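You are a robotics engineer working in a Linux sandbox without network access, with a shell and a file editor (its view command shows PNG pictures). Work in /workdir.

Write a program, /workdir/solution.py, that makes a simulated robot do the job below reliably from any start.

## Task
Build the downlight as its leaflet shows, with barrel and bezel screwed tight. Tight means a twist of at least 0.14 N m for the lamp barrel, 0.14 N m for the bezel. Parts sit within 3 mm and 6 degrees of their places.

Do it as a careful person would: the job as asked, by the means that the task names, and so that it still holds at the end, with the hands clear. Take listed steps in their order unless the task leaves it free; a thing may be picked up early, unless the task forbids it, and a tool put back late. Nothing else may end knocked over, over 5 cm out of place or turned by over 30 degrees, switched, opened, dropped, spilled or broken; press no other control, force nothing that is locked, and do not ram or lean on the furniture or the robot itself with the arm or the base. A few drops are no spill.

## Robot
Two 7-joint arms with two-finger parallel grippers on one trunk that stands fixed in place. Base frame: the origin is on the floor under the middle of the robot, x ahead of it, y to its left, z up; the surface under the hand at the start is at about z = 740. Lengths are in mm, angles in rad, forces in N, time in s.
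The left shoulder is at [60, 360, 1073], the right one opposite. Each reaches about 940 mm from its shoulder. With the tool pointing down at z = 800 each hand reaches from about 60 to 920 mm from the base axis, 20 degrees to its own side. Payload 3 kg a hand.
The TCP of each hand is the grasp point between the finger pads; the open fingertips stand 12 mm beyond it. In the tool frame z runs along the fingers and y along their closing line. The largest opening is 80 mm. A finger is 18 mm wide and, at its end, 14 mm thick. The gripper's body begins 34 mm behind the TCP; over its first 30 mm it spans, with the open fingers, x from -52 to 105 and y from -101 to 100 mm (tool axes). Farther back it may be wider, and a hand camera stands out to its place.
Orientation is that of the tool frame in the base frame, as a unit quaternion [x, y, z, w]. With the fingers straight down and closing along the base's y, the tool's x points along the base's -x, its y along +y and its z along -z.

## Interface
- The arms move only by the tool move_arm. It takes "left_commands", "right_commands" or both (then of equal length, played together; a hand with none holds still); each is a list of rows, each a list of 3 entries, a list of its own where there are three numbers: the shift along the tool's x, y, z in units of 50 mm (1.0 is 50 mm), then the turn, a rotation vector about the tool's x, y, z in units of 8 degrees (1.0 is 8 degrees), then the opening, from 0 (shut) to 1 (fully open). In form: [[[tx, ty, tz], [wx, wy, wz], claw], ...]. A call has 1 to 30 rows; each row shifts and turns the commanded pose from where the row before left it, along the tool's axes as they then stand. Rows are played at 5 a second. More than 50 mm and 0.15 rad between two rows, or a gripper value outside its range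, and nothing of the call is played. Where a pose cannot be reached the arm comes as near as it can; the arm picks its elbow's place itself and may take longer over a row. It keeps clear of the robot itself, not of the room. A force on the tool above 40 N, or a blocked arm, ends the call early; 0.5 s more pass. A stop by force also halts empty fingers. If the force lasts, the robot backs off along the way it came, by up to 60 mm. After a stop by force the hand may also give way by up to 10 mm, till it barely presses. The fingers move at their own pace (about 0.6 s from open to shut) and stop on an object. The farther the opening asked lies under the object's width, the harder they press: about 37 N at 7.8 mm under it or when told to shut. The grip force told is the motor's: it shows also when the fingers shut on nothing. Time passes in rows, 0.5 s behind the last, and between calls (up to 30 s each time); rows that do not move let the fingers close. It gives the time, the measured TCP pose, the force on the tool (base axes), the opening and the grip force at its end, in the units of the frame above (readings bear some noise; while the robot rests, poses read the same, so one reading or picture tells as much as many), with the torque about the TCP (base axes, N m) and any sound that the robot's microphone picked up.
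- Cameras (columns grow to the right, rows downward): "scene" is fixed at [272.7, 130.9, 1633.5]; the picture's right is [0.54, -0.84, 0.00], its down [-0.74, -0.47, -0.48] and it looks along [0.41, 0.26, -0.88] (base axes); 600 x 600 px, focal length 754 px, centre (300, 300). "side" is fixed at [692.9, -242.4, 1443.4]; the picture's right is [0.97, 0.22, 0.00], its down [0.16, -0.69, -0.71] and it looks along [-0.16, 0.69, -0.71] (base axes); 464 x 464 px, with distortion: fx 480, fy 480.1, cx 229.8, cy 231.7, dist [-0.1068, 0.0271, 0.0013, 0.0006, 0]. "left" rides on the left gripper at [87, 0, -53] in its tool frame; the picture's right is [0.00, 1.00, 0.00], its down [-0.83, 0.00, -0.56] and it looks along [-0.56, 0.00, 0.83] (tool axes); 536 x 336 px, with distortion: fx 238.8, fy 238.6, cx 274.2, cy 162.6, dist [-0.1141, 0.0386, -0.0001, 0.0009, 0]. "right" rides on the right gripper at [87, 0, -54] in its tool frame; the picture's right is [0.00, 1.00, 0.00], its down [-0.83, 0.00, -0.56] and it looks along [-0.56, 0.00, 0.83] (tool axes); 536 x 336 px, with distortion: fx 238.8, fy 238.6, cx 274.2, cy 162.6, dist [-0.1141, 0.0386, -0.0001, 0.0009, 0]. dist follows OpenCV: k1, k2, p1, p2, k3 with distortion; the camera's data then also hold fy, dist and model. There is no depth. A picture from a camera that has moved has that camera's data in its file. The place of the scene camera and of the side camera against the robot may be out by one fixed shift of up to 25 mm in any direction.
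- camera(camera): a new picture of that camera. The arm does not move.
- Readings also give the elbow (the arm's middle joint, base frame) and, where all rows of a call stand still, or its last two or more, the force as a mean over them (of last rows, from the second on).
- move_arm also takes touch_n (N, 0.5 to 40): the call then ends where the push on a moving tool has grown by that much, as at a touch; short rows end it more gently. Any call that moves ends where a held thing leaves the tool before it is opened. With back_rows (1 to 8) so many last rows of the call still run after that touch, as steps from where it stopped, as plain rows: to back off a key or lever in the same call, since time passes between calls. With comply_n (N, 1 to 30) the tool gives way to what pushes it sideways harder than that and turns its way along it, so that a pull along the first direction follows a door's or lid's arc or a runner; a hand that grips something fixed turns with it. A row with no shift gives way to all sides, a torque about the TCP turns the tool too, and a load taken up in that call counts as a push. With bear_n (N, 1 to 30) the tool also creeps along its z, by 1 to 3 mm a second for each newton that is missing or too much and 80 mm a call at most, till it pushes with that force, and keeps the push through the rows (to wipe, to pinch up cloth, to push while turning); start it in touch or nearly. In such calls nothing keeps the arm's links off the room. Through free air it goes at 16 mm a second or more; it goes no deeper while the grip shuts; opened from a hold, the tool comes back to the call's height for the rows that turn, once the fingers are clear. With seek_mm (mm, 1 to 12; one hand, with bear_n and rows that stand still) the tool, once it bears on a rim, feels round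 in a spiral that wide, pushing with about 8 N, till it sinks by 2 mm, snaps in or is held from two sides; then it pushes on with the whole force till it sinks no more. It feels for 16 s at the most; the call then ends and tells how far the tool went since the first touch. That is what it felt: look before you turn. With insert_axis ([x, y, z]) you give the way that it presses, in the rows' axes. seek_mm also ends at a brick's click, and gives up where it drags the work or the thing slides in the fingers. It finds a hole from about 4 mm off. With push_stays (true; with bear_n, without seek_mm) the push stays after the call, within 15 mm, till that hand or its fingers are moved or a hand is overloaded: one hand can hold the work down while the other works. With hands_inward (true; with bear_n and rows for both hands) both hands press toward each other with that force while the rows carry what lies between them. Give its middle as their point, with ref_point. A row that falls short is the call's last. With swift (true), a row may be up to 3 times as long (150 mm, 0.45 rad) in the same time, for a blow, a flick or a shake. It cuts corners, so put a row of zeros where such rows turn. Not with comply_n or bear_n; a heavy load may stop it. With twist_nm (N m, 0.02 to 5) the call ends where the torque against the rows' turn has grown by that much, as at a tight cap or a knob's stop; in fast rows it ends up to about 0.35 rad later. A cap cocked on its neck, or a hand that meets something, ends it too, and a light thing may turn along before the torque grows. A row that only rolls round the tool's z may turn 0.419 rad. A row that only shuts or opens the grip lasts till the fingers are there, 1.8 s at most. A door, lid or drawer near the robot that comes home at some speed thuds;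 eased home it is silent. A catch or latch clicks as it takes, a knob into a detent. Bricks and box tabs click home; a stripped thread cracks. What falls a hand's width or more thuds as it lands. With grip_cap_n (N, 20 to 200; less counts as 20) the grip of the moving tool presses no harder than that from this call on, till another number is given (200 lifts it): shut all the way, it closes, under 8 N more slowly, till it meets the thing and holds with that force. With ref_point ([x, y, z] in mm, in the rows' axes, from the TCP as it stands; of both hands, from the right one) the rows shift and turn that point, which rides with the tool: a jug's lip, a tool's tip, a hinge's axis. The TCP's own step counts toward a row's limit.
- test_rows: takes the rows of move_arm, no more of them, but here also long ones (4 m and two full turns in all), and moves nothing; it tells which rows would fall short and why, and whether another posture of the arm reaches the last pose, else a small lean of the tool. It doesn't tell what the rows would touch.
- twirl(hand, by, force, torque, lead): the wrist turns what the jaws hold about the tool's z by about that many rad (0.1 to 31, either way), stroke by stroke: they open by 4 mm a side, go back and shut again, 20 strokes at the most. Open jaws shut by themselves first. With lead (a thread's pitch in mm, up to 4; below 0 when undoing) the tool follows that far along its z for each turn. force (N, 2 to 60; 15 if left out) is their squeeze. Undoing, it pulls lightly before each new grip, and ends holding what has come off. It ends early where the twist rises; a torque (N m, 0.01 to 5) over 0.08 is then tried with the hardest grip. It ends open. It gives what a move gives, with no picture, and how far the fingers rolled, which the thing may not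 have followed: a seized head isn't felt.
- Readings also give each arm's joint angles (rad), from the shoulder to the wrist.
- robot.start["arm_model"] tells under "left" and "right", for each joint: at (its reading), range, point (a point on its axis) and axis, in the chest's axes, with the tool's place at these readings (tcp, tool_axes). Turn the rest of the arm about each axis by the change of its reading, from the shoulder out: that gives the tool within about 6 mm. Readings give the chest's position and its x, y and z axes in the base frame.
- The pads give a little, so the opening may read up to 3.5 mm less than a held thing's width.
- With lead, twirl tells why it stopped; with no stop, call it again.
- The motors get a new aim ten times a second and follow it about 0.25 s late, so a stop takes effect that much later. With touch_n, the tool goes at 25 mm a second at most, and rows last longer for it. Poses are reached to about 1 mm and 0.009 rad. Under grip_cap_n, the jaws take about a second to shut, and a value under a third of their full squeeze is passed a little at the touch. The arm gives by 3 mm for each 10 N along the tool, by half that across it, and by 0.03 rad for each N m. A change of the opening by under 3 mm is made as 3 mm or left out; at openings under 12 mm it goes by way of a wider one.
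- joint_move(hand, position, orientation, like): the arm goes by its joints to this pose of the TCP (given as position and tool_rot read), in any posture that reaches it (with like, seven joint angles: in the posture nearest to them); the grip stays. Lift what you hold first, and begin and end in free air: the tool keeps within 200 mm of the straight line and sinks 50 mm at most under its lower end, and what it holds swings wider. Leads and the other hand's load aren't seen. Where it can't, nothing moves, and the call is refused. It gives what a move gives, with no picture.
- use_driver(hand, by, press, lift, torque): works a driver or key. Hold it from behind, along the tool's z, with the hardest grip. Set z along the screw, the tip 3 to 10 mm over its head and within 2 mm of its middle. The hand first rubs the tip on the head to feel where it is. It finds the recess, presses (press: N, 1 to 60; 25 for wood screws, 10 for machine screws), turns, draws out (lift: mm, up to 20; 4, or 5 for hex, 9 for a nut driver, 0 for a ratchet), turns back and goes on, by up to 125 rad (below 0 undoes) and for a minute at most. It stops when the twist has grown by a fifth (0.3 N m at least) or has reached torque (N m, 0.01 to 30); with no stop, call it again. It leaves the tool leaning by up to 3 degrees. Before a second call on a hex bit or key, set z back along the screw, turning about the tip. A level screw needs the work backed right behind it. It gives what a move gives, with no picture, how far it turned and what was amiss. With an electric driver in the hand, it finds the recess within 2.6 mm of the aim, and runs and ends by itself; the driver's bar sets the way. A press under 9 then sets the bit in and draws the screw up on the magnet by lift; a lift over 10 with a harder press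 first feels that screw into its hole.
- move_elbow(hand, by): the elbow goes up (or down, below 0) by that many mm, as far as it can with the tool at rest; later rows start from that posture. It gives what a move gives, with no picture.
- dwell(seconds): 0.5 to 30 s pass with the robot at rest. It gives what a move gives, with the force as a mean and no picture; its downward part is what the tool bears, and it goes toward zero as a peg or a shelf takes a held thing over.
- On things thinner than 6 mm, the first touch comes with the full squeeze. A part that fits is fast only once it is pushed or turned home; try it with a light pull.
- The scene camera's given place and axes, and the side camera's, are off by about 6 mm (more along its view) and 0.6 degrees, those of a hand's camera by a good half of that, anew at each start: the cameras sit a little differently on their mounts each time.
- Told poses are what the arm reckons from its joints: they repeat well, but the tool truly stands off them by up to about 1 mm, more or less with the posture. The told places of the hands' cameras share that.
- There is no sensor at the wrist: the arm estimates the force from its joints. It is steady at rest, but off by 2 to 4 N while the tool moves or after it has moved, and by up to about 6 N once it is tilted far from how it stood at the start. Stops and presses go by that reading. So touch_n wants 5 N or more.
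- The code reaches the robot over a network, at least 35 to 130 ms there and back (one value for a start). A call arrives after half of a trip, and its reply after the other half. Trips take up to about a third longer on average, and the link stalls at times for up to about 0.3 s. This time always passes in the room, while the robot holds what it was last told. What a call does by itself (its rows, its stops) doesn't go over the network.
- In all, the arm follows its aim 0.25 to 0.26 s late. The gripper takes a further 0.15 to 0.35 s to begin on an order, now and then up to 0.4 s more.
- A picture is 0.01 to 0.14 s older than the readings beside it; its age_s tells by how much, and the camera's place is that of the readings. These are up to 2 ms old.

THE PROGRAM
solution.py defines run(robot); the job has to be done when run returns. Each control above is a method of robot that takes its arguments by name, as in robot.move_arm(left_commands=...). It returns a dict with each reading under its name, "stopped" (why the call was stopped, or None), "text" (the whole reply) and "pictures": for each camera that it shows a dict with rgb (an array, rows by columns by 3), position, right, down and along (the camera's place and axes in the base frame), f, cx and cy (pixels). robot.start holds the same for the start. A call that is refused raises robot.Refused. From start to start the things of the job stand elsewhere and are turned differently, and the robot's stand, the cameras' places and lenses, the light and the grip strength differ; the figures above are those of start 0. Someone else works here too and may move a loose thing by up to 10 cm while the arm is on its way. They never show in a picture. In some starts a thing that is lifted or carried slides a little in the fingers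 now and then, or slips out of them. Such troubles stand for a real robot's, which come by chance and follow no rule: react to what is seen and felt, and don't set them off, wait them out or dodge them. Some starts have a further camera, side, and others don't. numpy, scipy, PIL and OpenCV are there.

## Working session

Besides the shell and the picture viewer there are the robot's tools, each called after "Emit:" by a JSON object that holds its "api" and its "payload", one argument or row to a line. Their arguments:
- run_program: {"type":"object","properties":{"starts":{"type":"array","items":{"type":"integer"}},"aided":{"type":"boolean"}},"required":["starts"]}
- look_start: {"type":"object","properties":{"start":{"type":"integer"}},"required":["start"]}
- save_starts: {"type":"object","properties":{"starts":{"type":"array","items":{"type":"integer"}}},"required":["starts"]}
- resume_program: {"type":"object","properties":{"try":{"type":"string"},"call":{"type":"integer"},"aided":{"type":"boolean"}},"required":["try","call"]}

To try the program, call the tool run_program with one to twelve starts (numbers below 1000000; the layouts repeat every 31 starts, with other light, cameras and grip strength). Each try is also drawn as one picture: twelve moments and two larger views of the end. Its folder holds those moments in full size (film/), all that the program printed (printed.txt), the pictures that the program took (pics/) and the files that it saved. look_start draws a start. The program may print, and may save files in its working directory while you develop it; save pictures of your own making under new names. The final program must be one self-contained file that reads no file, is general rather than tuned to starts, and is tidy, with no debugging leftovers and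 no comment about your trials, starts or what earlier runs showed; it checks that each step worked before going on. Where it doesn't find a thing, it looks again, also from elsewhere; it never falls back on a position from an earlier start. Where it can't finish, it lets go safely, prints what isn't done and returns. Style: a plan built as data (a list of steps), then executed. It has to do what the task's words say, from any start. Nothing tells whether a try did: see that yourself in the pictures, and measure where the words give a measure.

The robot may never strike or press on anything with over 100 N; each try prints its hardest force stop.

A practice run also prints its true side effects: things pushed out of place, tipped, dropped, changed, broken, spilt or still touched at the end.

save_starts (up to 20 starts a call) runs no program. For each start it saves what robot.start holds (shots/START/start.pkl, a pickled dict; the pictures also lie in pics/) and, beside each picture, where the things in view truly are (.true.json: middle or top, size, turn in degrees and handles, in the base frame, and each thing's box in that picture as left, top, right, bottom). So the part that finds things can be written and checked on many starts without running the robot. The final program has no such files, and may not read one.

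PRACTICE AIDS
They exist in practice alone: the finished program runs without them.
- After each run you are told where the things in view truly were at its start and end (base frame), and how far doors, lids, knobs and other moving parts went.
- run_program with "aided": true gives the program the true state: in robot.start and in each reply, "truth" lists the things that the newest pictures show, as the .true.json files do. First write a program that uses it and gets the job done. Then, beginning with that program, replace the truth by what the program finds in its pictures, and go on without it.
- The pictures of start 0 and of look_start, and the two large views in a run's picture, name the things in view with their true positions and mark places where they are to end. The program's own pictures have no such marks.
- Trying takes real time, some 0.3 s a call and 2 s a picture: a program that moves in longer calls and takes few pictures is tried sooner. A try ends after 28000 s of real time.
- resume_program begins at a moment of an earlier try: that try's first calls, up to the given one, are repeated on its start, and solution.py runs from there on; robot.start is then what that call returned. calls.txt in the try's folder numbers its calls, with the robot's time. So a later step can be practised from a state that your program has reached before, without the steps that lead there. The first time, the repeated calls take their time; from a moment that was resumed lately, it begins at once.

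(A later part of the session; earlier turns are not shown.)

```bash
cd /workdir && cat src/a_head.py src/b_arm.py src/c_hand.py
```

```text
"""Builds the downlight with the left arm, guided by the camera on its hand."""
from dataclasses import dataclass, replace
from itertools import product

import cv2
import numpy as np
from scipy import ndimage
from scipy.optimize import least_squares
from scipy.spatial.transform import Rotation
from scipy.stats import siegelslopes

TABLE = 740.0
UP = np.array([0.0, 0.0, 1.0])
CAMERA = np.array([87.0, 0.0, -53.0])
CAMERA_AXES = np.array([[0.0, -0.83, -0.56], [1.0, 0.0, 0.0], [0.0, -0.56, 0.83]])
TIP = 13.0
LEAFLET_LEAN = np.radians(36)
SWIVELS = (-1.3, -0.9, -0.5, -0.1, 0.3)
SWIVEL_PER_TURN = 0.0036
SHOULDER = np.array([60.0, 360.0])
YAWS = np.arange(-180, 181, 15)
HOP = np.array([150, 150, 150, 60, 30, 0.6])
# A finger's outline with a margin: z in the tool frame, inner and outer y from its pad.
FINGER_OUTLINE = np.array([(17, -3, 18), (-8, -3, 22), (-25, -3, 34), (-45, -12, 40)])


class Failed(Exception):
    """A step that cannot be finished."""


def heading(yaw):
    """The level unit vector that points to yaw (degrees)."""
    return np.array([np.cos(np.radians(yaw)), np.sin(np.radians(yaw)), 0.0])


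def attitude(yaw, pitch=0.0):
    """Tool axes for fingers down and the camera facing yaw; pitch swings the fingers that way."""
    return Rotation.from_euler("ZY", [yaw, -pitch], degrees=True).as_matrix() @ np.diag([-1.0, 1.0, -1.0])


SPOKES = np.array([heading(angle) for angle in range(0, 360, 6)])


def bearing(vector):
    return np.degrees(np.arctan2(vector[1], vector[0]))


def apart(one, other):
    """The distance between points as seen from above."""
    return np.linalg.norm(np.asarray(one)[..., :2] - np.asarray(other)[..., :2], axis=-1)


def at_height(point, height):
    return np.array([point[0], point[1], TABLE + height])


def wrap(angle, period=360.0):
    return (angle + period / 2) % period - period / 2


def turned(points, yaw):
    cos, sin, _ = heading(yaw)
    return points @ np.array([[cos, sin, 0], [-sin, cos, 0], [0, 0, 1]])


def drum(radius, *heights):
    return np.concatenate([radius * SPOKES + height * UP for height in heights])


def block(xs, ys, zs):
    return np.array([(x, y, z) for x in xs for y in ys for z in zs], float)


# ---------------------------------------------------------------- the parts


@dataclass(frozen=True, eq=False)
class Edge:
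    """The outline of convex solids, given from the centre of a part's top."""
    solids: tuple
    contrast: int = 0             # 1 where it is lighter outside, -1 where darker, 0 for either
    cover: np.ndarray = None      # a solid that hides some of it
    slack: tuple = (9, 9, 9, 4)   # how freely a fit may shift it (mm), turn it (degrees) and widen it (pixels)


@dataclass(frozen=True, eq=False)
class Part:
    """A part as it stands on the table. Heights count from its foot."""
    name: str
    radius: float
    top: float
    edge: Edge = None
    rims: tuple = ()    # radii of the edges on its top
    rings: tuple = ()   # bands of its top: radii, and the ranges of lightness and of warmth against the table


ANY = (-9, 9)
SINK = Part("heat sink", 33, 40, Edge((drum(20, 0, -7.5),), -1), (20,),
            (((0, 16), (0.05, 0.9), (-0.32, -0.08)), ((22, 26), (-9, -0.33), ANY)))
LED = Part("LED module", 17, 7.5, Edge((drum(17, 0),)), (17, 6.5),
           (((0, 4), ANY, (0.25, 9)), ((10, 15), (0, 0.6), (-0.25, 0))))
BARREL = Part("barrel", 24, 34, Edge((drum(20.2, 0),), 1), (20.5, 22.5),
              (((0, 16), (-9, -0.55), ANY), ((21, 23), (-0.2, 0.3), (-0.2, -0.07)), ((25, 28), (-0.5, 0), (-0.08, 0.3))))
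REFLECTOR = Part("reflector", 20, 20, Edge((drum(20, 0, -20),), 1), (20,),
                 (((4, 14), (-0.65, -0.1), (-0.25, 0.3)), ((18, 22), (-0.9, -0.38), ANY)))
LENS = Part("lens", 20, 12, Edge((drum(19.7, 0),)), (20,),
            (((0, 16), (0.05, 0.5), (-0.4, -0.26)), ((22, 26), (-0.35, 0.1), (-0.1, 0.3))))
BEZEL = Part("bezel", 30, 21, Edge((drum(17, -1.7),), 1), (17, 30),
             (((0, 13), (-9, -0.5), ANY), ((20, 27), (0, 0.8), (-0.3, -0.1))))
CLIPS = (Part("first clip", 13, 20), Part("second clip", 13, 20))
ROUND = (LED, LENS, SINK, BEZEL, BARREL, REFLECTOR)
PADDLE_REACH, PADDLE_HEIGHT = 55.4, 29.0
POCKETS = Edge(tuple(block((20 * side, 32 * side), (-9, 9), (-16, -40)) for side in (-1, 1)), 1,
               np.r_[drum(25, -8, -40), drum(20, 0)], (0.03, 0.03, 30, 1))


# ---------------------------------------------------------------- the arm's shape and reach

# Spheres round the links of the upright left arm: joint, x, y, z from the shoulder, radius.
LINKS = np.array([
    (1, 0, -70, 0, 65), (1, 0, 0, 130, 62), (2, 0, 0, 200, 58), (2, 40, -30, 280, 62), (2, 82, -58, 316, 64),
    (3, 82, 58, 316, 64), (3, 40, 30, 360, 62), (3, 0, 0, 410, 58), (4, 0, 0, 470, 58), (4, 0, -30, 520, 52),
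    (4, 0, -70, 580, 35), (4, 0, -80, 640, 40), (4, 0, -72, 700, 62), (4, 0, -20, 700, 55), (5, 0, 12, 700, 54),
    (5, -88, 0, 700, 52), (5, -88, 0, 655, 50), (6, -88, 0, 770, 46)], float)
# Spheres round the gripper's body and camera: x, y, z in the tool frame, radius.
BODY = np.array(
    [(x, y, -43, 9) for x in (-12, 12) for y in np.linspace(-93, 93, 9)]
    + [(x, y, -100, 10) for x in (-20, 20) for y in (-92, 92)]
    + [(-42, y, z, 10) for y in (-8, 8) for z in (-53, -72)]
    + [(x, y, z, 8) for x in (85, 105) for y in (-8, 8) for z in (-54, -76)] + [(55, 0, -66, 18)], float)
# Spheres round one finger, with y counted from its pad.
FINGER = np.array([(x, y, z, 4) for x in (-5, 5) for y, z in ((4, 9), (10, 9), (12, -2), (18, -14), (23, -26))], float)


class Kinematics:
    """The left arm's model. Its methods take many postures at once."""

    def __init__(self, start):
        model = start["arm_model"]["left"]
        chest, axes = np.array(start["chest position"]), np.array(start["chest axes"])
        self.at, self.range = np.array(model["at"]), np.array(model["range"])
        self.point = chest + np.array(model["point"]) @ axes
        self.axis = np.array(model["axis"]) @ axes
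        self.axis /= np.linalg.norm(self.axis, axis=1, keepdims=True)
        self.tcp, self.tool = chest + np.array(model["tcp"]) @ axes, (np.array(model["tool_axes"]) @ axes).T
        self.shoulder = self.point[0]
        self.link = LINKS[:, 0].astype(int)
        turn, shift = self.frames(np.zeros((1, 7)))
        self.centres = np.einsum("kji,kj->ki", turn[0, self.link], self.shoulder + LINKS[:, 1:4] - shift[0, self.link])

    def frames(self, q):
        turn, shift = np.tile(np.eye(3), (len(q), 1, 1)), np.zeros((len(q), 3))
        turns, shifts = [], []
        for i in range(7):
            step = Rotation.from_rotvec(np.outer(q[:, i] - self.at[i], self.axis[i])).as_matrix()
            shift = shift + np.einsum("nij,nj->ni", turn, self.point[i] - step @ self.point[i])
            turn = turn @ step
            turns.append(turn)
            shifts.append(shift)
        return np.stack(turns, 1), np.stack(shifts, 1)

    def solve(self, position, yaw, pitch, swivel):
        """Joint angles for these poses with the third joint at swivel, and which of them are reached.

        Yaws a full turn apart count as different postures of the wrist."""
        position = np.atleast_2d(position)
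        yaw, pitch, swivel, _ = np.broadcast_arrays(yaw, pitch, swivel, position[:, 0])
        want = Rotation.from_euler("ZY", np.c_[yaw, -pitch], degrees=True).as_matrix() @ attitude(0)
        away = position - self.shoulder
        azimuth = np.arctan2(away[:, 1], away[:, 0])
        q = np.tile([0.0, 0.5, 0.0, 2.0, 0.0, 0.7, 0.0], (len(yaw), 1))
        q[:, 0], q[:, 2], q[:, 4] = -azimuth - 0.9 * swivel, swivel, -0.6 * swivel
        q[:, 6] = np.radians(yaw) - azimuth + 0.6 * swivel
        free = [0, 1, 3, 4, 5, 6]
        for _ in range(25):
            turn, shift = self.frames(q)
            tcp = turn[:, 6] @ self.tcp + shift[:, 6]
            twist = Rotation.from_matrix(want @ (turn[:, 6] @ self.tool).transpose(0, 2, 1)).as_rotvec()
            error = np.c_[(position - tcp) / 300, twist]
            if np.abs(error).max() < 1e-4:
                break
            axis = np.einsum("nkij,kj->nki", turn, self.axis)
            lever = tcp[:, None] - np.einsum("nkij,kj->nki", turn, self.point) - shift
            rate = np.concatenate([np.cross(axis, lever) / 300, axis], 2)[:, free]
            step = np.linalg.solve(rate @ rate.transpose(0, 2, 1) + 1e-4 * np.eye(6), rate @ error[..., None])[..., 0]
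            q[:, free] += step * np.minimum(1, 0.4 / np.abs(step).max(1, keepdims=True).clip(1e-9))
            q = np.clip(q, self.range[:, 0] + 0.08, self.range[:, 1] - 0.08)
        return q, np.abs(error).max(1) < 1e-3

    def spheres(self, q, opening):
        """Centres and radii of the spheres round the links, the gripper's body and the fingers."""
        turn, shift = self.frames(q)
        links = np.einsum("nkij,kj->nki", turn[:, self.link], self.centres) + shift[:, self.link]
        finger = FINGER + [0, opening / 2, 0, 0]
        hand = np.r_[BODY, finger, finger * [1, -1, 1, 1]]
        placed = np.einsum("nij,kj->nki", turn[:, 6], self.tcp + hand[:, :3] @ self.tool.T) + shift[:, 6, None]
        return np.concatenate([links, placed], 1), np.r_[LINKS[:, 4], hand[:, 3]]


class Hand:
    """The left hand. Rows are relative, so it keeps track of the pose that it was last told."""

    def __init__(self, robot):
        self.robot = robot
        self.opening, self.yaw = 80.0, 0.0
        self.load = None   # corners of what it holds, in the tool frame
        self.read(robot.start)
        self.resync()

    def read(self, reply):
        self.position = np.array(reply["left_position"], float)
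        self.tool = Rotation.from_quat(reply["left_tool_rot"]).as_matrix()
        self.joints = np.array(reply["left_joint angles"], float)
        self.force = np.array(reply["left_contact_force"], float)
        self.torque = reply["left_ft_torque"][2]
        self.width = reply["left_gripper_width"]

    def resync(self):
        self.aim, self.axes = self.position.copy(), self.tool.copy()
        self.yaw += wrap(np.degrees(np.arctan2(-self.tool[0, 1], self.tool[1, 1])) - self.yaw)
        self.pitch = np.degrees(np.arctan2(self.tool[:, 2] @ heading(self.yaw), -self.tool[2, 2]))

    def rows(self, position, yaw, step):
        turn = Rotation.from_matrix(self.axes.T @ attitude(yaw, self.pitch)).as_rotvec()
        count = int(max(np.linalg.norm(position - self.aim) / step, np.linalg.norm(turn) / 0.145)) + 1
        rows = []
        for left in range(count, 0, -1):
            shift = np.round(self.axes.T @ (position - self.aim) / left, 1)
            self.aim = self.aim + self.axes @ shift
            self.axes = self.axes @ Rotation.from_rotvec(turn / count).as_matrix()
            rows.append([(shift / 50).tolist(), (np.degrees(turn) / count / 8).tolist(), self.opening / 80])
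        self.yaw = yaw
        return rows

    def glide(self, *positions, yaw=None, step=25.0, **options):
        """Goes in straight lines through the positions. Returns False if it was stopped."""
        rows = [row for position in positions for row in self.rows(position, self.yaw if yaw is None else yaw, step)]
        for first in range(0, len(rows), 30):
            reply = self.robot.move_arm(left_commands=rows[first:first + 30], **options)
            self.read(reply)
            if reply["stopped"]:
                self.resync()
                return False
        return True

    def jaws(self, opening):
        self.opening = float(np.clip(opening, 0, 80))
        reply = self.robot.move_arm(left_commands=[[[0, 0, 0], [0, 0, 0], self.opening / 80]])
        self.read(reply)
        if reply["stopped"]:
            self.resync()

    def hop(self, pose, joints):
        """Goes by the joints to a pose: x, y, z, yaw, pitch."""
        reply = self.robot.joint_move(hand="left", position=pose[:3].tolist(), like=joints.tolist(),
                                      orientation=Rotation.from_matrix(attitude(*pose[3:5])).as_quat().tolist())
        self.read(reply)
        self.yaw = pose[3]
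        self.resync()
        if reply["stopped"]:
            raise Failed(f"the arm was stopped on its way ({reply['stopped']})")
        self.yaw, self.pitch = pose[3:5]

    def park_other(self):
        """Takes the right hand out of the way."""
        start = self.robot.start
        way = np.array([450.0, -330.0, 1100.0]) - start["right_position"]
        shift = Rotation.from_quat(start["right_tool_rot"]).inv().apply(way) / 12 / 50
        self.robot.move_arm(right_commands=[[shift.tolist(), [0, 0, 0], 1.0]] * 12)
```

```bash
cd /workdir && cat src/d_room.py src/e_view.py
```

```text
class Room:
    """What the arm must keep clear of. Things are posts: x, y, radius, height."""

    def __init__(self, wall):
        self.wall, self.front, self.back = wall, 0.0, 830.0
        self.planes = np.array([[0.0, -1.0, 0.0, wall]])
        self.posts = {}

    def chart(self, views, table):
        """Reads the wall, the leaflet, the table's front edge and the clutter off where the table is bare."""
        points = grid((600, 300), 520, 4, 0)
        bare, shown = np.zeros((2, *points.shape[:2]), bool)
        for view in views:
            tones, seen = view.at(points)
            light, warm, green = cv2.GaussianBlur(tones - table, (0, 0), 0.8).astype(np.float32).transpose(2, 0, 1)
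            bare |= seen & (np.hypot(warm, 1.5 * green) < 0.06) & (light > -1)
            shown |= seen
        labels, _ = ndimage.label(ndimage.binary_closing(ndimage.binary_opening(bare), np.ones((5, 5))))
        bare = labels == np.bincount(labels[labels > 0]).argmax()
        x, y = points[..., 0], points[..., 1]
        self.wall = np.percentile(np.where(bare, y, 0).max(1)[np.abs(x[:, 0] - 580) < 120], 70)
        lanes = np.abs(y[0] - self.wall + 285) < 155
        self.front = np.median(np.where(bare, x, np.inf).min(0)[lanes])
        slant, offset = siegelslopes(np.where(bare, x, 0).max(0)[lanes], y[0, lanes])
        self.back = offset + slant * (self.wall - 285)
        leaflet = np.r_[np.array([-1, slant]) / np.hypot(1, slant) * np.cos(LEAFLET_LEAN), np.sin(LEAFLET_LEAN)]
        self.planes = np.array([[0, -1, 0, self.wall], [*leaflet, -leaflet @ [offset, 0, TABLE]]])
        for name, posts in self.posts.items():
            if name != "clutter":
                bare |= (apart(points[:, :, None], posts) < posts[:, 2] + 8).any(-1)
        clutter = ndimage.binary_opening(shown & ~bare & self.on_table(points), np.ones((8, 8)))
        self.posts["clutter"] = np.array([(*point[:2], 22, 115) for point in points[::4, ::4][clutter[::4, ::4]]
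                                          if point[1] > self.wall - 680]).reshape(-1, 4)

    def on_table(self, points):
        feet = points * [1, 1, 0] + TABLE * UP
        return ((feet @ self.planes[:, :3].T + self.planes[:, 3]).min(-1) > 10) & (points[..., 0] > self.front)

    def elbow_room(self, points, reach, spared):
        """How far the points are from being too near anything for a thing of this radius to be worked on there."""
        wall, leaflet = ((points * [1, 1, 0] + TABLE * UP) @ self.planes[:, :3].T + self.planes[:, 3]).T
        distance = apart(points, SHOULDER)
        spare = np.min([wall - 145, leaflet - 85, points[:, 0] - self.front - 60, distance - 340, 720 - distance], 0)
        for name, posts in self.posts.items():
            if name not in spared and len(posts):
                wanted = posts[:, 2] + (85 if name == "clutter" else reach)
                spare = np.minimum(spare, (apart(points[:, None], posts) - wanted).min(1))
        return spare

    def clearance(self, centres, radii, spared=()):
        """The least gap between each set of spheres and the room, leaving out the spared things."""
        gap = (centres @ self.planes[:, :3].T + self.planes[:, 3]).min(-1) - radii
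        low = centres[..., 2] - radii < TABLE + 150
        for name, posts in self.posts.items():
            if name not in spared and len(posts):
                side = apart(centres[low][:, None], posts) - posts[:, 2]
                above = centres[low][:, 2:] - TABLE - posts[:, 3]
                distance = np.hypot(side.clip(0), above.clip(0)) + np.maximum(side, above).clip(None, 0)
                gap[low] = np.minimum(gap[low], distance.min(-1) - np.broadcast_to(radii, low.shape)[low])
        return gap.min(-1)


class Pilot:
    """Chooses postures and ways that keep the whole arm clear. A pose is x, y, z, yaw, pitch, swivel."""

    def __init__(self, hand):
        self.hand, self.arm = hand, Kinematics(hand.robot.start)
        centres, radii = self.arm.spheres(hand.joints[None], 80)
        self.room = Room(max(530, (centres[0, :, 1] + radii).max() + 5))

    def check(self, poses, opening, spared=()):
        joints, reached = self.arm.solve(poses[:, :3], *poses[:, 3:].T)
        return joints, np.where(reached, self.room.clearance(*self.arm.spheres(joints, opening), spared), -100)

    def postures(self, stations, yaws, pitches, opening, spared=(), near=0, sweep=(0,)):
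        """Each yaw, pitch and swivel that is clear at all of stations(yaw, pitch), the best first.

        sweep lists the clockwise turns that the hand is to make from there."""
        options = np.array(list(product(yaws, pitches, SWIVELS)), float).reshape(-1, 3)
        if not len(options):
            return options
        poses = np.array([[*station, yaw - turn, pitch, swivel + turn * SWIVEL_PER_TURN]
                          for yaw, pitch, swivel in options for station in stations(yaw, pitch) for turn in sweep])
        gap = self.check(poses, opening, spared)[1].reshape(len(options), -1).min(1)
        order = np.argsort(np.abs(options - [near, 0, -0.5]) @ [0.02, 0.4, 4] - gap.clip(None, 25))
        return options[order][gap[order] > 2]

    def travel(self, position, posture, spared=()):
        """Goes to a pose in short hops: straight if that is clear, else by way of the middle of the table."""
        hand, room = self.hand, self.room
        here, goal = np.r_[hand.position, hand.yaw, hand.pitch, hand.joints[2]], np.r_[position, posture]
        enough = min(15, self.check(np.array([here, goal]), hand.opening, spared)[1].min() - 1)
        middle = [room.back - 220, room.wall - 260, TABLE + 210]
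        best = -np.inf
        for swivel in (None, -0.5, 0.0, 0.4, -0.9):
            via = [] if swivel is None else [np.r_[middle, end[3], 0, swivel] for end in (here, goal)]
            legs = zip([here, *via], [*via, goal])
            poses = np.concatenate([np.linspace(a, b, 3 * int((np.abs(b - a) / HOP).max()) + 4)[1:] for a, b in legs])
            joints, gaps = self.check(poses, hand.opening, spared)
            if gaps.min() > best:
                best, way = gaps.min(), zip(poses[2::3], joints[2::3])
            if best > max(enough, 2):
                break
        if best < 15: print("   travel gap", round(best, 1), swivel, goal)  #DBG
        if best < 0:
            raise Failed("no clear way for the arm")
        for pose, joints in way:
            hand.hop(pose, joints)


class View:
    """A picture of the hand's camera.

    mount holds how that camera is off its told place: a shift (mm) and a turn (0.01 rad) along its own axes."""

    def __init__(self, picture, opening, mount):
        self.mount = mount
        self.place = np.array(picture["position"], float)
        self.axes = Rotation.from_matrix(np.array([picture[key] for key in ("right", "down", "along")]).T).as_matrix()
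        self.focal = np.array([picture["f"], picture.get("fy", picture["f"])])
        self.centre = np.array([picture["cx"], picture["cy"]])
        self.distortion = picture.get("dist", np.zeros(5))
        self.rgb = picture["rgb"].astype(np.float32)
        red, green, blue = np.log(cv2.GaussianBlur(self.rgb, (0, 0), 0.6) + 6).transpose(2, 0, 1)
        self.tones = np.dstack([(red + green + blue) / 3, red - blue, green - (red + blue) / 2])
        self.clear = np.ones(red.shape, np.float32)
        self.clear[[0, -1]] = self.clear[:, [0, -1]] = 0
        for side in (-1, 1):
            for low, high in ((0, 1), (1, 2), (2, 3)):
                self.hide([(x, side * (opening / 2 + y), z) for z, *ys in FINGER_OUTLINE[[low, high]] for y in ys
                           for x in (-12, 12)])

    def hide(self, corners):
        """Marks what a solid with these corners in the tool frame covers."""
        pixels = self.pixels((np.array(corners, float) - CAMERA) @ CAMERA_AXES)
        cv2.fillConvexPoly(self.clear, cv2.convexHull(pixels.round().astype(np.int32)), 0)

    def pixels(self, seen):
        depth = np.maximum(seen[..., 2], 0.55 * np.hypot(seen[..., 0], seen[..., 1]) + 1e-6)
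        x, y = seen[..., 0] / depth, seen[..., 1] / depth
        k1, k2, p1, p2, k3 = self.distortion
        r = x * x + y * y
        gain = 1 + r * (k1 + r * (k2 + r * k3))
        bent = [x * gain + 2 * p1 * x * y + p2 * (r + 2 * x * x), y * gain + p1 * (r + 2 * y * y) + 2 * p2 * x * y]
        return np.stack(bent, -1) * self.focal + self.centre

    def project(self, points):
        seen = (points - self.place) @ self.axes - self.mount[:3]
        return self.pixels(seen @ cv2.Rodrigues(self.mount[3:] / 100)[0])

    def sample(self, image, pixels, smooth=cv2.INTER_LINEAR):
        return cv2.remap(image, pixels.astype(np.float32), None, smooth)

    def at(self, points):
        """Lightness, warmth and greenness at a grid of points, and where they can be seen."""
        pixels = self.project(points)
        return self.sample(self.tones, pixels), self.sample(self.clear, pixels) > 0.99
```

```bash
cd /workdir && cat src/f_find.py src/g_eye.py
```

```text
def grid(centre, span, pitch, height):
    steps = np.arange(-span, span + pitch / 2, pitch)
    x, y = np.meshgrid(centre[0] + steps, centre[1] + steps, indexing="ij")
    return np.dstack([x, y, np.full_like(x, TABLE + height)])


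def likeness(view, part, points, table):
    """How well the part's top fits round each point of a level grid: near 1 where it stands, NaN where unseen."""
    pitch = points[1, 0, 0] - points[0, 0, 0]
    tones, seen = view.at(points)
    steps = np.arange(-int(34 / pitch), int(34 / pitch) + 1) * pitch
    x, y = np.meshgrid(steps, steps, indexing="ij")
    radius, angle = np.hypot(x, y), np.arctan2(y, x)

    def mean(image, weight, sign=1.0):
        return cv2.filter2D(image, -1, (sign * weight / weight.sum()).astype(np.float32))

    down, across = (cv2.Sobel(tones, -1, *way) / (8 * pitch) for way in ((0, 1), (1, 0)))
    energy = (down ** 2 + across ** 2).sum(-1) + 0.02 ** 2
    rims = sum(np.exp(-(radius - rim) ** 2 / 2) for rim in part.rims)
    score = (mean(seen * (down ** 2 - across ** 2).sum(-1) / energy, rims, np.cos(2 * angle))
             + mean(seen * 2 * (down * across).sum(-1) / energy, rims, np.sin(2 * angle)))
    if part.rings and seen.any():
        light = np.where(seen, tones[..., 0], np.median(tones[seen, 0]))
        light -= cv2.medianBlur((light * 45).astype(np.uint8), int(50 / pitch) * 2 + 1) / np.float32(45)
        for (inner, outer), *limits in part.rings:
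            ring = (radius >= inner) & (radius <= outer)
            for image, (low, high), weight in zip((light, tones[..., 1] - table[1]), limits, (2, 5)):
                value = mean(image, ring)
                score -= weight * np.abs(value - value.clip(low, high))
    slope = apart(points, view.place) / (view.place[2] - points[..., 2])
    return np.where((mean(seen.astype(np.float32), rims) > 0.9) & (slope < 1.2), score, np.nan)


def silhouette(view, corners):
    """Points along the outline of a convex solid, and which way is outward there in the picture."""
    pixels = view.project(corners)
    first = cv2.convexHull(pixels.astype(np.float32), returnPoints=False)[:, 0]
    second = np.roll(first, -1)
    side = pixels[second] - pixels[first]
    length = np.linalg.norm(side, axis=1)
    along = np.arange(0.5, length.sum(), 1.5)
    k = np.searchsorted(length.cumsum(), along)
    back = (length.cumsum()[k] - along) / length[k]
    points = corners[second[k]] + back[:, None] * (corners[first[k]] - corners[second[k]])
    return points, side[k, ::-1] * [1, -1] / length[k, None]


def steepest(view, edge, pixels, outward, reach):
    """Where the picture changes most across an outline, and how much (0 where no edge is seen)."""
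    steps = np.arange(-reach - 0.5, reach + 0.6, 0.25)
    line = pixels[:, None] + steps[:, None] * outward[:, None]
    colour = view.sample(view.rgb, line, cv2.INTER_CUBIC)
    change = 4 * ndimage.gaussian_filter1d(colour, 2, axis=1, order=1)[:, 2:-2]
    rise = edge.contrast * change.mean(-1) if edge.contrast else np.sqrt((change ** 2).mean(-1))
    peak = rise.argmax(1).clip(1, rise.shape[1] - 2)
    before, best, after = (rise[np.arange(len(peak)), peak + k] for k in (-1, 0, 1))
    offset = steps[peak + 2] + (0.125 * (before - after) / np.minimum(before - 2 * best + after, -1e-6)).clip(-1, 1)
    good = (best > 2.5) & (best >= np.maximum(before, after)) & (view.sample(view.clear, line).min(1) > 0.99)
    return pixels + offset[:, None] * outward, best * good


def sight(view, edge, top, yaw=0.0):
    """Fits an outline from this first guess. Returns its top's centre, its yaw and the share of it that fits."""
    for reach in (3.0, 2.0, 1.5):
        points, outward = map(np.concatenate, zip(*(silhouette(view, top + turned(solid, yaw)) for solid in edge.solids)))
        if edge.cover is not None:
            hull = cv2.convexHull(view.project(top + edge.cover).astype(np.float32))
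            bare = [cv2.pointPolygonTest(hull, pixel, True) < -1 for pixel in view.project(points).tolist()]
            points, outward = points[bare], outward[bare]
        if len(points) < 12:
            return top, yaw, 0.0
        found, strength = steepest(view, edge, view.project(points), outward, reach)
        weight = np.sqrt(strength.clip(0, 15) / 15)

        def misses(change):
            moved = view.project(top + np.r_[change[:2], 0] + turned(points - top, change[2]))
            return np.r_[(((moved - found) * outward).sum(1) + change[3]) * weight, change / edge.slack]

        fit = least_squares(misses, np.zeros(4), loss="cauchy", f_scale=0.25)
        top, yaw = top + np.r_[fit.x[:2], 0], yaw + fit.x[2]
    return top, yaw, np.mean((strength > 0) & (np.abs(fit.fun[:-4]) < 0.5))


def adjust(groups, mount=None):
    """Places things from where they were sighted, and the camera on its mount too if that is given.

    A group is a thing's expected top and its sightings, each a view and a pixel."""
    tops = np.array([top for top, _ in groups])

    def misses(values):
        shifts, prior = values[:tops.size].reshape(-1, 3), []
        if mount is not None:
            mount[:] = values[tops.size:]
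            prior = mount / [15, 15, 15, 2, 2, 2]
        seen = [view.project(top) - pixel for top, (_, sightings) in zip(tops + shifts, groups)
                for view, pixel in sightings]
        return np.r_[np.ravel(seen), 0.25 * shifts[:, 2], prior]

    first = np.r_[np.zeros(tops.size), [] if mount is None else mount]
    fit = least_squares(misses, first, loss="soft_l1", f_scale=0.4)
    misses(fit.x)
    return tops + fit.x[:tops.size].reshape(-1, 3)


def paddles(view, points, table):
    """The middles of the orange paddles that are wholly seen on a level grid."""
    tones, seen = view.at(points)
    _, warm, green = (tones - table).transpose(2, 0, 1)
    labels, count = ndimage.label(seen & (warm / 2 - green > 0.42) & (warm / 2 + green > 0.1))
    cut = labels[ndimage.binary_dilation(~seen, iterations=2, border_value=1)]
    cell = (points[1, 0, 0] - points[0, 0, 0]) ** 2
    patches = [points[labels == label] for label in range(1, count + 1) if label not in cut]
    return [patch.mean(0) for patch in patches if 180 < len(patch) * cell < 650]


def clip_yaw(views, paddle, table):
    """Which way a paddle points: away from the brown holder."""
    yaws = np.arange(-180, 180, 1.0)
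    plate = block(np.arange(-102, 9, 3), np.arange(-21, 22, 3), [0])
    points = at_height(paddle, 5) + np.array([turned(plate, yaw) for yaw in yaws])
    score = np.zeros(len(yaws))
    for view in views:
        tones, seen = view.at(points)
        score += (seen * ((tones[..., 1] - table[1]).clip(0.1, 0.3) - 0.15)).sum(1)
    return yaws[ndimage.gaussian_filter1d(score, 2, mode="wrap").argmax()]


def holes_yaw(view, top):
    """The line through the LED module's two dark holes."""
    angles = np.arange(0, 360, 2)
    tones, _ = view.at(top + np.multiply.outer([11, 12, 13], [heading(angle) for angle in angles]))
    light = tones[..., 0].mean(0)
    dark = (np.median(light) - light - 0.08).clip(0)
    return np.angle((dark ** 2 * np.exp(2j * np.radians(angles))).sum(), deg=True) / 2


def pockets_yaw(views, top, guesses):
    """The line through the heat sink's two pockets."""
    yaws, shares = np.array([sight(view, POCKETS, top, guess)[1:] for view in views for guess in guesses]).T
    votes = (np.abs(wrap(yaws[:, None] - yaws, 180)) < 2) * shares ** 6 + 1e-12
    best = votes.sum(1).argmax()
    return yaws[best] + np.average(wrap(yaws - yaws[best], 180), weights=votes[best])


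@dataclass
class Place:
    """Where the centre of a part's top is, and how the part is turned."""
    top: np.ndarray
    yaw: float = 0.0


class Eye:
    """Takes pictures with the hand's camera and finds parts in them."""

    def __init__(self, hand):
        self.hand = hand
        self.mount = np.zeros(6)
        self.shift = np.zeros(3)
        self.table = None

    def look(self):
        view = View(self.hand.robot.camera(camera="left")["pictures"]["left"], self.hand.width, self.mount)
        view.tcp, view.place = self.hand.position, view.place - self.shift
        if self.hand.load is not None:
            view.hide(self.hand.load)
        if self.table is None:
            tones, seen = view.at(grid((580, 320), 100, 4, 0))
            self.table = np.median(tones[seen], 0)
        return view

    def align(self, views):
        """Takes out the fixed shift between the told places of the camera and of the TCP."""
        terms = np.concatenate([np.c_[view.axes, np.eye(3)] for view in views] + [[0.3 * np.eye(6)[5]]])
        levers = np.concatenate([view.place - view.tcp for view in views] + [[0]])
        shift = np.linalg.lstsq(terms, levers, rcond=None)[0][3:]
        self.shift = self.shift + shift
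        for view in views:
            view.place = view.place - shift

    def sightings(self, views, part, guess, span):
        """Each view that shows the part within span of the guess, with the pixel of its top's centre."""
        points = grid(guess, span + 52, 1.5, guess[2] - TABLE)
        found = []
        for view in views:
            score = np.nan_to_num(likeness(view, part, points, self.table), nan=-1) * (apart(points, guess) < span)
            if score.max() > 0.35:
                top, _, share = sight(view, part.edge, points.reshape(-1, 3)[score.argmax()])
                if share > 0.4:
                    found.append((view, view.project(top)))
            print("     sight", part.name, round(score.max(), 2), (round(share, 2), top) if score.max() > .35 else None)  #DBG
        return found

    def locate(self, views, part, guess, span=15):
        """The centre of the part's top near the guess, or None."""
        if part in CLIPS:
            points = grid(guess, span + 20, 0.4, guess[2] - TABLE)
            found = [(view, view.project(paddle)) for view in views for paddle in paddles(view, points, self.table)
                     if apart(paddle, guess) < span]
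        else:
            found = self.sightings(views, part, guess, span)
        return adjust([(guess, found)])[0] if found else None

    def search(self, views, part, room, taken):
        """Where on the table the views agree best on the part, away from the taken places, or None."""
        points = grid((room.back - 230, room.wall - 290), 350, 1.5, part.top)
        scores = np.array([likeness(view, part, points, self.table) for view in views])
        seen = np.isfinite(scores)
        peaks = ndimage.maximum_filter(np.nan_to_num(scores, nan=-9), (1, 9, 9))
        agreed = ndimage.uniform_filter((peaks * seen).sum(0) / (seen.sum(0) + 0.3), 5) * room.on_table(points)
        for place in taken:
            agreed[apart(points, place) < 35] = 0
        print("   search", part.name, round(agreed.max(), 2), points.reshape(-1, 3)[agreed.argmax()])  #DBG
        return points.reshape(-1, 3)[agreed.argmax()] if agreed.max() > 0.4 else None

    def search_paddles(self, views, room, height):
        """The paddles on the table, taking them to be at this height."""
        points = grid((room.back - 230, room.wall - 290), 350, 1.5, height)
        found = np.array([paddle for view in views for paddle in paddles(view, points, self.table)
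                          if room.on_table(paddle)]).reshape(-1, 3)
        agreed = []
        while len(found):
            near = apart(found, found[0]) < 25
            agreed.append(found[near].mean(0))
            found = found[~near]
        return agreed
```

```bash
cd /workdir && cat src/h_job.py
```

```text
# ---------------------------------------------------------------- the job

@dataclass(frozen=True)
class Fit:
    """How a part is held and how it goes on. Heights are those of its foot above the table."""
    part: Part
    grip: float           # the TCP above the foot
    width: float          # between the pads
    rim: float            # where it would be caught if it were off its place
    seat: float           # where it comes to rest
    crown: Part = None    # what the top of the lamp then looks like
    key: float = 0        # the turn after which it fits again, 0 for any


def crown(name, top, edge, *rims):
    return Part(name, 32, top, edge, rims)


SINK_FIT = Fit(SINK, 45.5, 39, 0, 0, SINK, 180)
CLIP_FITS = [Fit(clip, 24, 14.2, 18.7, 8.8, SINK, 360) for clip in CLIPS]
LED_FIT = Fit(LED, 13.5, 32.9, 46, 40, crown("lamp with LED", 47.5, LED.edge, 17, 6.5), 180)
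BARREL_FIT = Fit(BARREL, 24, 47.7, 40, 36.5, crown("lamp with barrel", 70.5, BARREL.edge, 20.5, 22.5))
REFLECTOR_FIT = Fit(REFLECTOR, 26, 38.9, 66, 53, crown("lamp with reflector", 70, Edge((drum(20, 0, -3.5),), 1), 18, 20))
LENS_FIT = Fit(LENS, 16, 38.5, 70, 67.3, crown("lamp with lens", 79, Edge((drum(20, 0, -9),)), 20))
BEZEL_FIT = Fit(BEZEL, 23, 59.2, 65, 65, crown("lamp with bezel", 85.8, Edge((drum(29.8, 0),)), 17, 30))
PITCHES = (0, -10, 10, -20, 20, -30, 30)
# Where to try next when a part is caught: mm forward, mm sideways.
FEEL = 0.9 * block(range(-3, 4), range(-2, 3), [0])
LIGHT_PUSH, FIRM_PUSH, TIGHT = 11, 25, 0.18


class Lost(Exception):
    """A thing is not where it was thought to be."""


def dip(pitch):
    """How much lower the fingers' lowest corner is when they are pitched."""
    return max(0.0, 12 * np.cos(np.radians(pitch)) + 9 * abs(np.sin(np.radians(pitch))) - 12)


class Builder:
    def __init__(self, robot):
        self.hand = Hand(robot)
        self.pilot, self.eye = Pilot(self.hand), Eye(self.hand)
        self.room = self.pilot.room
        self.loose = dict.fromkeys((*ROUND, *CLIPS))   # the place of each part that is not on the lamp yet
        self.lamp = None
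        self.crown = SINK
        self.filled = []   # the sides of the heat sink that have their clip
        self.creep = np.zeros(3)

    # ------------------------------------------------------------ looking

    def prepare(self):
        self.hand.park_other()
        self.pilot.travel([602, 300, 1047], [0, -34, -0.5])
        views = [self.eye.look()]
        self.pilot.travel([680, 300, 1047], [0, -12, -0.5])
        views.append(self.eye.look())
        self.room.chart(views, self.eye.table)
        views += self.overview()
        self.room.chart(views, self.eye.table)
        groups = self.survey(views)
        self.room.chart(views, self.eye.table)
        print("room", self.room.wall, self.room.back, self.room.front)  #DBG
        close = []
        for yaw in (-95, 0, 95):
            def stations(yaw, pitch):
                return [self.lamp.top + 90 * UP + 40 * heading(yaw), self.lamp.top + 60 * UP]
            for posture in self.pilot.postures(stations, yaw + YAWS[9:16], [0, -15], 80, near=yaw)[:1]:
                for station in stations(*posture[:2]):
                    self.pilot.travel(station, posture)
                    close.append(self.eye.look())
        self.eye.align(views + close)
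        sightings = self.eye.sightings(close, SINK, self.lamp.top, 15)
        self.lamp.top = adjust([(self.lamp.top, 3 * sightings), *groups], self.eye.mount)[0]
        self.lamp.yaw = pockets_yaw(close[1::2], self.lamp.top, range(0, 180, 4))
        for part, (top, sightings) in zip(ROUND, groups):
            if part in self.loose:
                self.loose[part].top = at_height(adjust([(top, sightings)])[0], part.top)
        print("mount", self.eye.mount, self.eye.shift, len(close), self.lamp)  #DBG
        self.mark()

    def overview(self):
        views = []
        for back, wall, yaw in ((120, 170, -60), (120, 400, 60), (310, 400, 60), (310, 170, -60)):
            def station(yaw, pitch):
                return [[self.room.back - back, self.room.wall - wall, TABLE + 300] - attitude(yaw, pitch) @ CAMERA]
            for posture in self.pilot.postures(station, [yaw, yaw / 2, 0], [-25], 80, near=yaw)[:1]:
                self.pilot.travel(*station(*posture[:2]), posture)
                views.append(self.eye.look())
        return views

    def survey(self, views):
        """Finds all loose parts and the lamp. Returns the sightings of the round ones."""
        eye, room = self.eye, self.room
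        tops = {}
        if self.crown is not SINK:
            tops[self.crown] = self.lamp.top
        for part in ROUND:
            if part in self.loose or part is self.crown:
                tops[part] = eye.search(views, part, room, list(tops.values()))
                if tops[part] is None:
                    raise Failed(f"the {part.name} is not to be seen")
        groups = [(top, eye.sightings(views, part, top, 15)) for part, top in tops.items()]
        for part, top in zip(tops, adjust(groups, eye.mount if self.lamp is None else None)):
            if part is self.crown:
                self.lamp = Place(at_height(top, part.top), self.lamp.yaw if self.lamp else 0)
                self.loose.pop(part, None)
            else:
                self.loose[part] = Place(at_height(top, part.top))
        clips = [clip for clip in CLIPS if clip in self.loose]
        found = [paddle for paddle in eye.search_paddles(views, room, 20)
                 if all(apart(paddle, self.pocket(side)) > 25 for side in self.filled)] if clips else []
        if len(found) < len(clips):
            raise Failed("a clip is not to be seen")
        for clip, paddle in zip(clips, found):
            place = self.loose[clip] = Place(paddle, clip_yaw(views, paddle, eye.table))
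            room.posts["holder"] = np.array([(*(paddle - k * heading(place.yaw))[:2], 26, 16) for k in range(5, 90, 21)])
        self.mark()
        print("survey", {part.name: (place.top, place.yaw) for part, place in self.loose.items()}, self.lamp)  #DBG
        return groups

    def pocket(self, side):
        """Where the paddle of the clip on this side of the heat sink belongs."""
        return at_height(self.lamp.top + PADDLE_REACH * heading(self.lamp.yaw + side), PADDLE_HEIGHT)

    def mark(self):
        """Tells the room where the parts are."""
        for part in (*ROUND, *CLIPS):
            self.room.posts.pop(part, None)
        for part, place in self.loose.items():
            self.room.posts[part] = np.array([(*place.top[:2], part.radius, max(part.top, 23 * (part in CLIPS)))])
        arms = [(*(self.lamp.top + k * heading(self.lamp.yaw + side))[:2], 14, 33) for side in self.filled for k in (36, 55)]
        self.room.posts["lamp"] = np.array([(*self.lamp.top[:2], 32, max(46, self.crown.top)), *arms])

    def find_lamp(self, yaw):
        """Measures where the lamp stands and how it is turned."""
        def stations(yaw, _=0):
            steep = self.lamp.top + 100 * UP + 45 * heading(yaw)
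            return [steep, self.lamp.top + 75 * UP] if self.hand.load is None or self.crown is SINK else [steep]

        posture = self.pilot.postures(stations, yaw + YAWS[6:19], [0], self.hand.opening, near=yaw)[0]
        views = []
        for station in stations(posture[0]):
            self.pilot.travel(station, posture)
            views.append(self.eye.look())
        top = self.eye.locate(views, self.crown, self.lamp.top)
        if top is None:
            raise Lost("the lamp")
        print("   lamp", top, top - self.lamp.top)  #DBG
        self.lamp.top = at_height(top, self.crown.top)
        if self.crown is SINK and self.hand.load is None:
            self.lamp.yaw = pockets_yaw(views, top, self.lamp.yaw + np.arange(-12, 13, 4))
            print("   yaw", round(self.lamp.yaw, 1))  #DBG
        self.mark()
        return views

    # ------------------------------------------------------------ picking up and putting on

    def goal(self, fit, side):
        return self.pocket(side) if fit.part in CLIPS else self.lamp.top

    def placings(self, fit, pitch, twist, near):
        """The side of the lamp and the posture for putting on a part that is turned by twist against the hand."""
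        sides = [side for side in (0, 180) if side not in self.filled] if fit.part in CLIPS else [0]
        for side in sides:
            yaws = [yaw for yaw in wrap(self.lamp.yaw + side - twist, fit.key) + fit.key * np.arange(-1, 2)
                    if abs(yaw) < 200] if fit.key else YAWS
            def stations(yaw, pitch):
                return [at_height(self.goal(fit, side), fit.seat + fit.grip + rise) for rise in (0, 90)]
            for posture in self.pilot.postures(stations, yaws, [pitch], fit.width + 10, ("lamp", fit.part), near)[:1]:
                return side, posture

    def take(self, fit):
        """Picks a loose part up. Returns its turn against the hand and its foot's place from the TCP."""
        hand, part, place = self.hand, fit.part, self.loose[fit.part]
        opening, spared = min(80, fit.width + 18), (part, "holder") if part in CLIPS else (part,)

        def stations(yaw, pitch):
            return [place.top + (rise + 1.7 * max(pitch, 0)) * UP for rise in (105, 45)] + [at_height(place.top, fit.grip + dip(pitch))]

        yaws = wrap(place.yaw, 180) + np.array([-180, 0, 180]) if part in CLIPS else YAWS
        for posture in self.pilot.postures(stations, yaws, PITCHES, opening, spared):
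            if not fit.key or self.placings(fit, posture[1], place.yaw - posture[0], 0):
                break
        else:
            raise Failed(f"the {part.name} is out of reach")
        print("take", part.name, posture)  #DBG
        hand.jaws(opening)
        self.pilot.travel(stations(*posture[:2])[0], posture)
        far = self.eye.look()
        top = self.eye.locate([far], part, place.top)
        if top is None:
            raise Lost(part.name)
        place.top = at_height(top, part.top)
        hand.glide(stations(*posture[:2])[1])
        near = self.eye.look()
        top = self.eye.locate([near], part, place.top, 5)
        if top is None:
            hand.glide(stations(*posture[:2])[0])
            raise Lost(part.name)
        print("   near-far", turned(top - place.top, -hand.yaw))  #DBG
        place.top = at_height(top, part.top)
        if part is LED:
            place.yaw = holes_yaw(near, top)
        if part in CLIPS:
            place.yaw = clip_yaw([far, near], top, self.eye.table)
        yaw = hand.yaw + (wrap(place.yaw - hand.yaw, 180) if part in CLIPS else 0)
        hand.glide(hand.aim * [0, 0, 1] + place.top * [1, 1, 0], yaw=yaw)
        if hand.glide(stations(*posture[:2])[2] - (hand.position - hand.aim), touch_n=10):
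            hand.jaws(0)
        print("   grip", hand.position - at_height(place.top, 0), hand.width)  #DBG
        if abs(hand.width - fit.width) > 2.5:
            hand.jaws(opening)
            hand.glide(stations(*posture[:2])[0])
            raise Lost(part.name)
        offset = turned(at_height(place.top, 0) - hand.position, -hand.yaw) * [1, 0, 1]
        solid = turned(block((-34, 14), (-11, 11), (3, 26)), place.yaw) if part in CLIPS else drum(part.radius + 2, -2, part.top + 2)
        hand.load = (at_height(place.top, 0) + solid - hand.position) @ hand.tool
        self.eye.look()  #DBG
        hand.glide(hand.aim + 20 * UP, step=10)
        hand.glide(hand.aim + 100 * UP)
        del self.loose[part]
        self.mark()
        return place.yaw - hand.yaw, offset

    def lower(self, target, depth):
        """Steps down through target till the hand is held up. Returns how far under target it got."""
        hand = self.hand
        hand.glide(target + 3 * UP, touch_n=8)
        lag = hand.position - hand.aim
        for down in np.arange(-1.0, depth + 4.5, 1.2):
            hand.glide(target - down * UP - lag)
            print("      ", round(down, 1), hand.position - target, hand.force)  #DBG
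            if hand.position[2] - target[2] + down > 1.2:
                break
        reached = target[2] - hand.position[2]
        hand.glide(hand.position - lag + 0.3 * UP)
        return reached

    def fetch(self, fit):
        for _ in range(4):
            try:
                return self.take(fit)
            except Lost:
                self.survey(self.overview())
        raise Failed(f"the {fit.part.name} cannot be picked up")

    def let_go(self, fit):
        self.hand.jaws(fit.width + 12)
        self.hand.load = None
        self.hand.glide(self.hand.aim + 60 * UP)

    def site_margin(self, points, yaw):
        spared = ("lamp", SINK)
        margin = self.room.elbow_room(points, 50, spared + ("holder",))
        for name, posts in self.room.posts.items():
            if name not in spared and len(posts):
                ends = [points + k * heading(yaw) for k in (-PADDLE_REACH, 0, PADDLE_REACH)]
                for end, reach in zip(ends, (28, 40, 28)):
                    margin = np.minimum(margin, (apart(end[:, None], posts) - posts[:, 2] - reach).min(1))
        return margin

    def make_room(self):
        if self.site_margin(self.lamp.top[None], self.lamp.yaw)[0] >= 0:
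            return
        points = grid((self.room.back - 230, self.room.wall - 290), 250, 10, SINK.top).reshape(-1, 3)
        yaws = (90, 60, 120, 30, 150, 0)
        merit = np.array([self.site_margin(points, yaw).clip(None, 20) - abs(yaw - 90) / 20 - apart(points, self.lamp.top) / 50 for yaw in yaws])
        k, best = np.unravel_index(merit.argmax(), merit.shape)
        print("site", self.site_margin(self.lamp.top[None], self.lamp.yaw), points[best], yaws[k], merit.max())  #DBG
        self.loose[SINK], self.lamp = self.lamp, Place(points[best], yaws[k])
        self.mark()
        twist, offset = self.take(SINK_FIT)
        side, posture = self.placings(SINK_FIT, self.hand.pitch, twist, self.hand.yaw)
        target = at_height(self.lamp.top, 0) - turned(offset, posture[0])
        self.pilot.travel(target + 100 * UP, posture, ("lamp",))
        self.eye.look()  #DBG
        self.hand.glide(target + 25 * UP)
        self.lower(target, 0)
        self.let_go(SINK_FIT)
        self.find_lamp(self.hand.yaw)

    def put_on(self, fit):
        hand = self.hand
        twist, offset = self.fetch(fit)
        pitch = hand.pitch
        side, posture = self.placings(fit, pitch, twist, hand.yaw)
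        self.find_lamp(posture[0])
        side, posture = self.placings(fit, pitch, twist, posture[0])
        print("put", fit.part.name, side, posture, offset, self.lamp)  #DBG
        target = at_height(self.goal(fit, side), fit.rim) - turned(offset, posture[0])
        self.pilot.travel(target + 25 * UP, posture, ("lamp", fit.part))
        self.eye.look()  #DBG
        depth = fit.rim - fit.seat
        for forward, sideways, _ in sorted(FEEL, key=lambda step: np.hypot(step[0], step[1] * (2.5 if fit.part in CLIPS else 1.2)))[:19]:
            reached = self.lower(target + turned(np.array([forward, sideways, 0]), hand.yaw), depth)
            print("   feel", round(forward, 1), round(sideways, 1), round(reached, 1), "of", round(depth, 1))  #DBG
            if -min(2, max(1.3, depth / 2)) < reached - depth < 2.2:
                break
            hand.glide(hand.aim * [1, 1, 0] + (target[2] + 3) * UP)
        else:
            raise Failed(f"the {fit.part.name} does not go on")
        self.let_go(fit)
        self.crown = fit.crown
        self.lamp.top = at_height(self.lamp.top, fit.crown.top)
        if fit.part in CLIPS:
            self.filled.append(side)
        views = self.find_lamp(wrap(self.lamp.yaw + 90 - hand.yaw / 2, 180) + hand.yaw / 2)
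        for side in self.filled:  #DBG
            found = self.eye.locate(views, CLIPS[0], self.pocket(side), 12)  #DBG
            print("   paddle", side, None if found is None else turned(found - self.pocket(side), -self.lamp.yaw - side))  #DBG

    # ------------------------------------------------------------ screwing

    def watch(self, posture):
        """Looks at the lamp from above. Returns how far it has turned clockwise since the last look."""
        lamp = self.lamp
        self.pilot.travel(lamp.top + 85 * UP + 30 * heading(posture[0]), posture, ("lamp",))
        view = self.eye.look()
        top = self.eye.locate([view], self.crown, lamp.top)
        if top is None:
            raise Lost("the lamp")
        print("   moved", top - lamp.top)  #DBG
        lamp.top = at_height(top, self.crown.top)
        ends = [end for end in paddles(view, grid(top, 85, 0.5, PADDLE_HEIGHT), self.eye.table)
                if abs(apart(end, top) - PADDLE_REACH) < 6]
        turn = np.mean([wrap(lamp.yaw - bearing(end - top) - 60, 180) + 60 for end in ends]) if ends else 0
        lamp.yaw -= turn
        print("   turned", len(ends), round(turn, 1))  #DBG
        return turn

    def stroke(self, push, turns):
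        """Presses the fingertips on the lamp's top and turns clockwise in steps. Returns the mean torque."""
        hand, touch = self.hand, self.lamp.top + TIP * UP
        hand.glide(touch + 15 * UP, touch + 3 * UP)
        lag, rest = hand.position - hand.aim, hand.force[2]
        depth, torques = 0.3 * push, []
        for turn in (0, 0, *turns):
            if not hand.glide(touch - lag + depth * (self.creep - UP), yaw=hand.yaw - turn, step=4):
                break
            print("      ", turn, round(depth, 1), hand.position - touch, hand.force, hand.torque)  #DBG
            pressing = hand.force[2] - rest
            if turn:
                torques.append(hand.torque)
                self.creep -= 0.5 * (hand.position - touch) * [1, 1, 0] / depth
            depth = np.clip(depth + 0.3 * (push - pressing), 2, 18)
        self.crown = replace(self.crown, top=hand.position[2] - TIP - TABLE + 0.3)
        self.lamp.top = at_height(self.lamp.top, self.crown.top)
        hand.glide(hand.position - lag + UP, step=4)
        hand.glide(hand.aim + 30 * UP)
        return np.mean(torques)

    def screw(self, radius, seat):
        hand, lamp = self.hand, self.lamp
        hand.jaws(2 * radius - 14)

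        def stations(yaw, _):
            return [lamp.top + TIP * UP, lamp.top + 85 * UP + 30 * heading(yaw)]

        posture = self.pilot.postures(stations, YAWS, [0], hand.opening, ("lamp",), 60, (0, 60, 120))[0]
        print("screw", posture)  #DBG
        self.watch(posture)
        for _ in range(20):
            torque = self.stroke(LIGHT_PUSH, [30] * (4 if self.crown.top > seat + 0.8 else 2))
            print("stroke", round(self.crown.top, 2), round(torque, 2))  #DBG
            if self.watch(posture) > 25 and self.crown.top < seat + 1.5:
                break
        else:
            raise Failed("it does not screw down")
        for push in (FIRM_PUSH, FIRM_PUSH + 3, FIRM_PUSH + 6):
            idle = []
            for _ in range(10):
                hand.glide(hand.aim, yaw=hand.yaw - 5)
                idle.append(hand.torque)
            self.pilot.travel(lamp.top + 40 * UP, posture, ("lamp",))
            twist = self.stroke(push, [5] * 10) - np.mean(idle)
            turn = self.watch(posture)
            print("tighten", push, round(twist, 3), round(np.mean(idle), 3), round(turn), self.crown.top)  #DBG
            if twist > TIGHT:
                break
        self.mark()


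PLAN = [
    ("look the table over", Builder.prepare),
    ("give the heat sink room", Builder.make_room),
    ("put the first clip in", Builder.put_on, CLIP_FITS[0]),
    ("put the second clip in", Builder.put_on, CLIP_FITS[1]),
    ("set the LED module on its pins", Builder.put_on, LED_FIT),
    ("set the barrel on", Builder.put_on, BARREL_FIT),
    ("screw the barrel tight", Builder.screw, 21.4, 66),
    ("put the reflector in", Builder.put_on, REFLECTOR_FIT),
    ("lay the lens on", Builder.put_on, LENS_FIT),
    ("set the bezel on", Builder.put_on, BEZEL_FIT),
    ("screw the bezel tight", Builder.screw, 25, 81.3),
]


def run(robot):
    builder = Builder(robot)
    for number, (words, action, *arguments) in enumerate(PLAN):
        print("==", words)  #DBG
        try:
            action(builder, *arguments)
        except (Failed, Lost, robot.Refused) as trouble:
            print(f"Stopped: {trouble}. Not done: {', '.join(step[0] for step in PLAN[number:])}.")
            return
```

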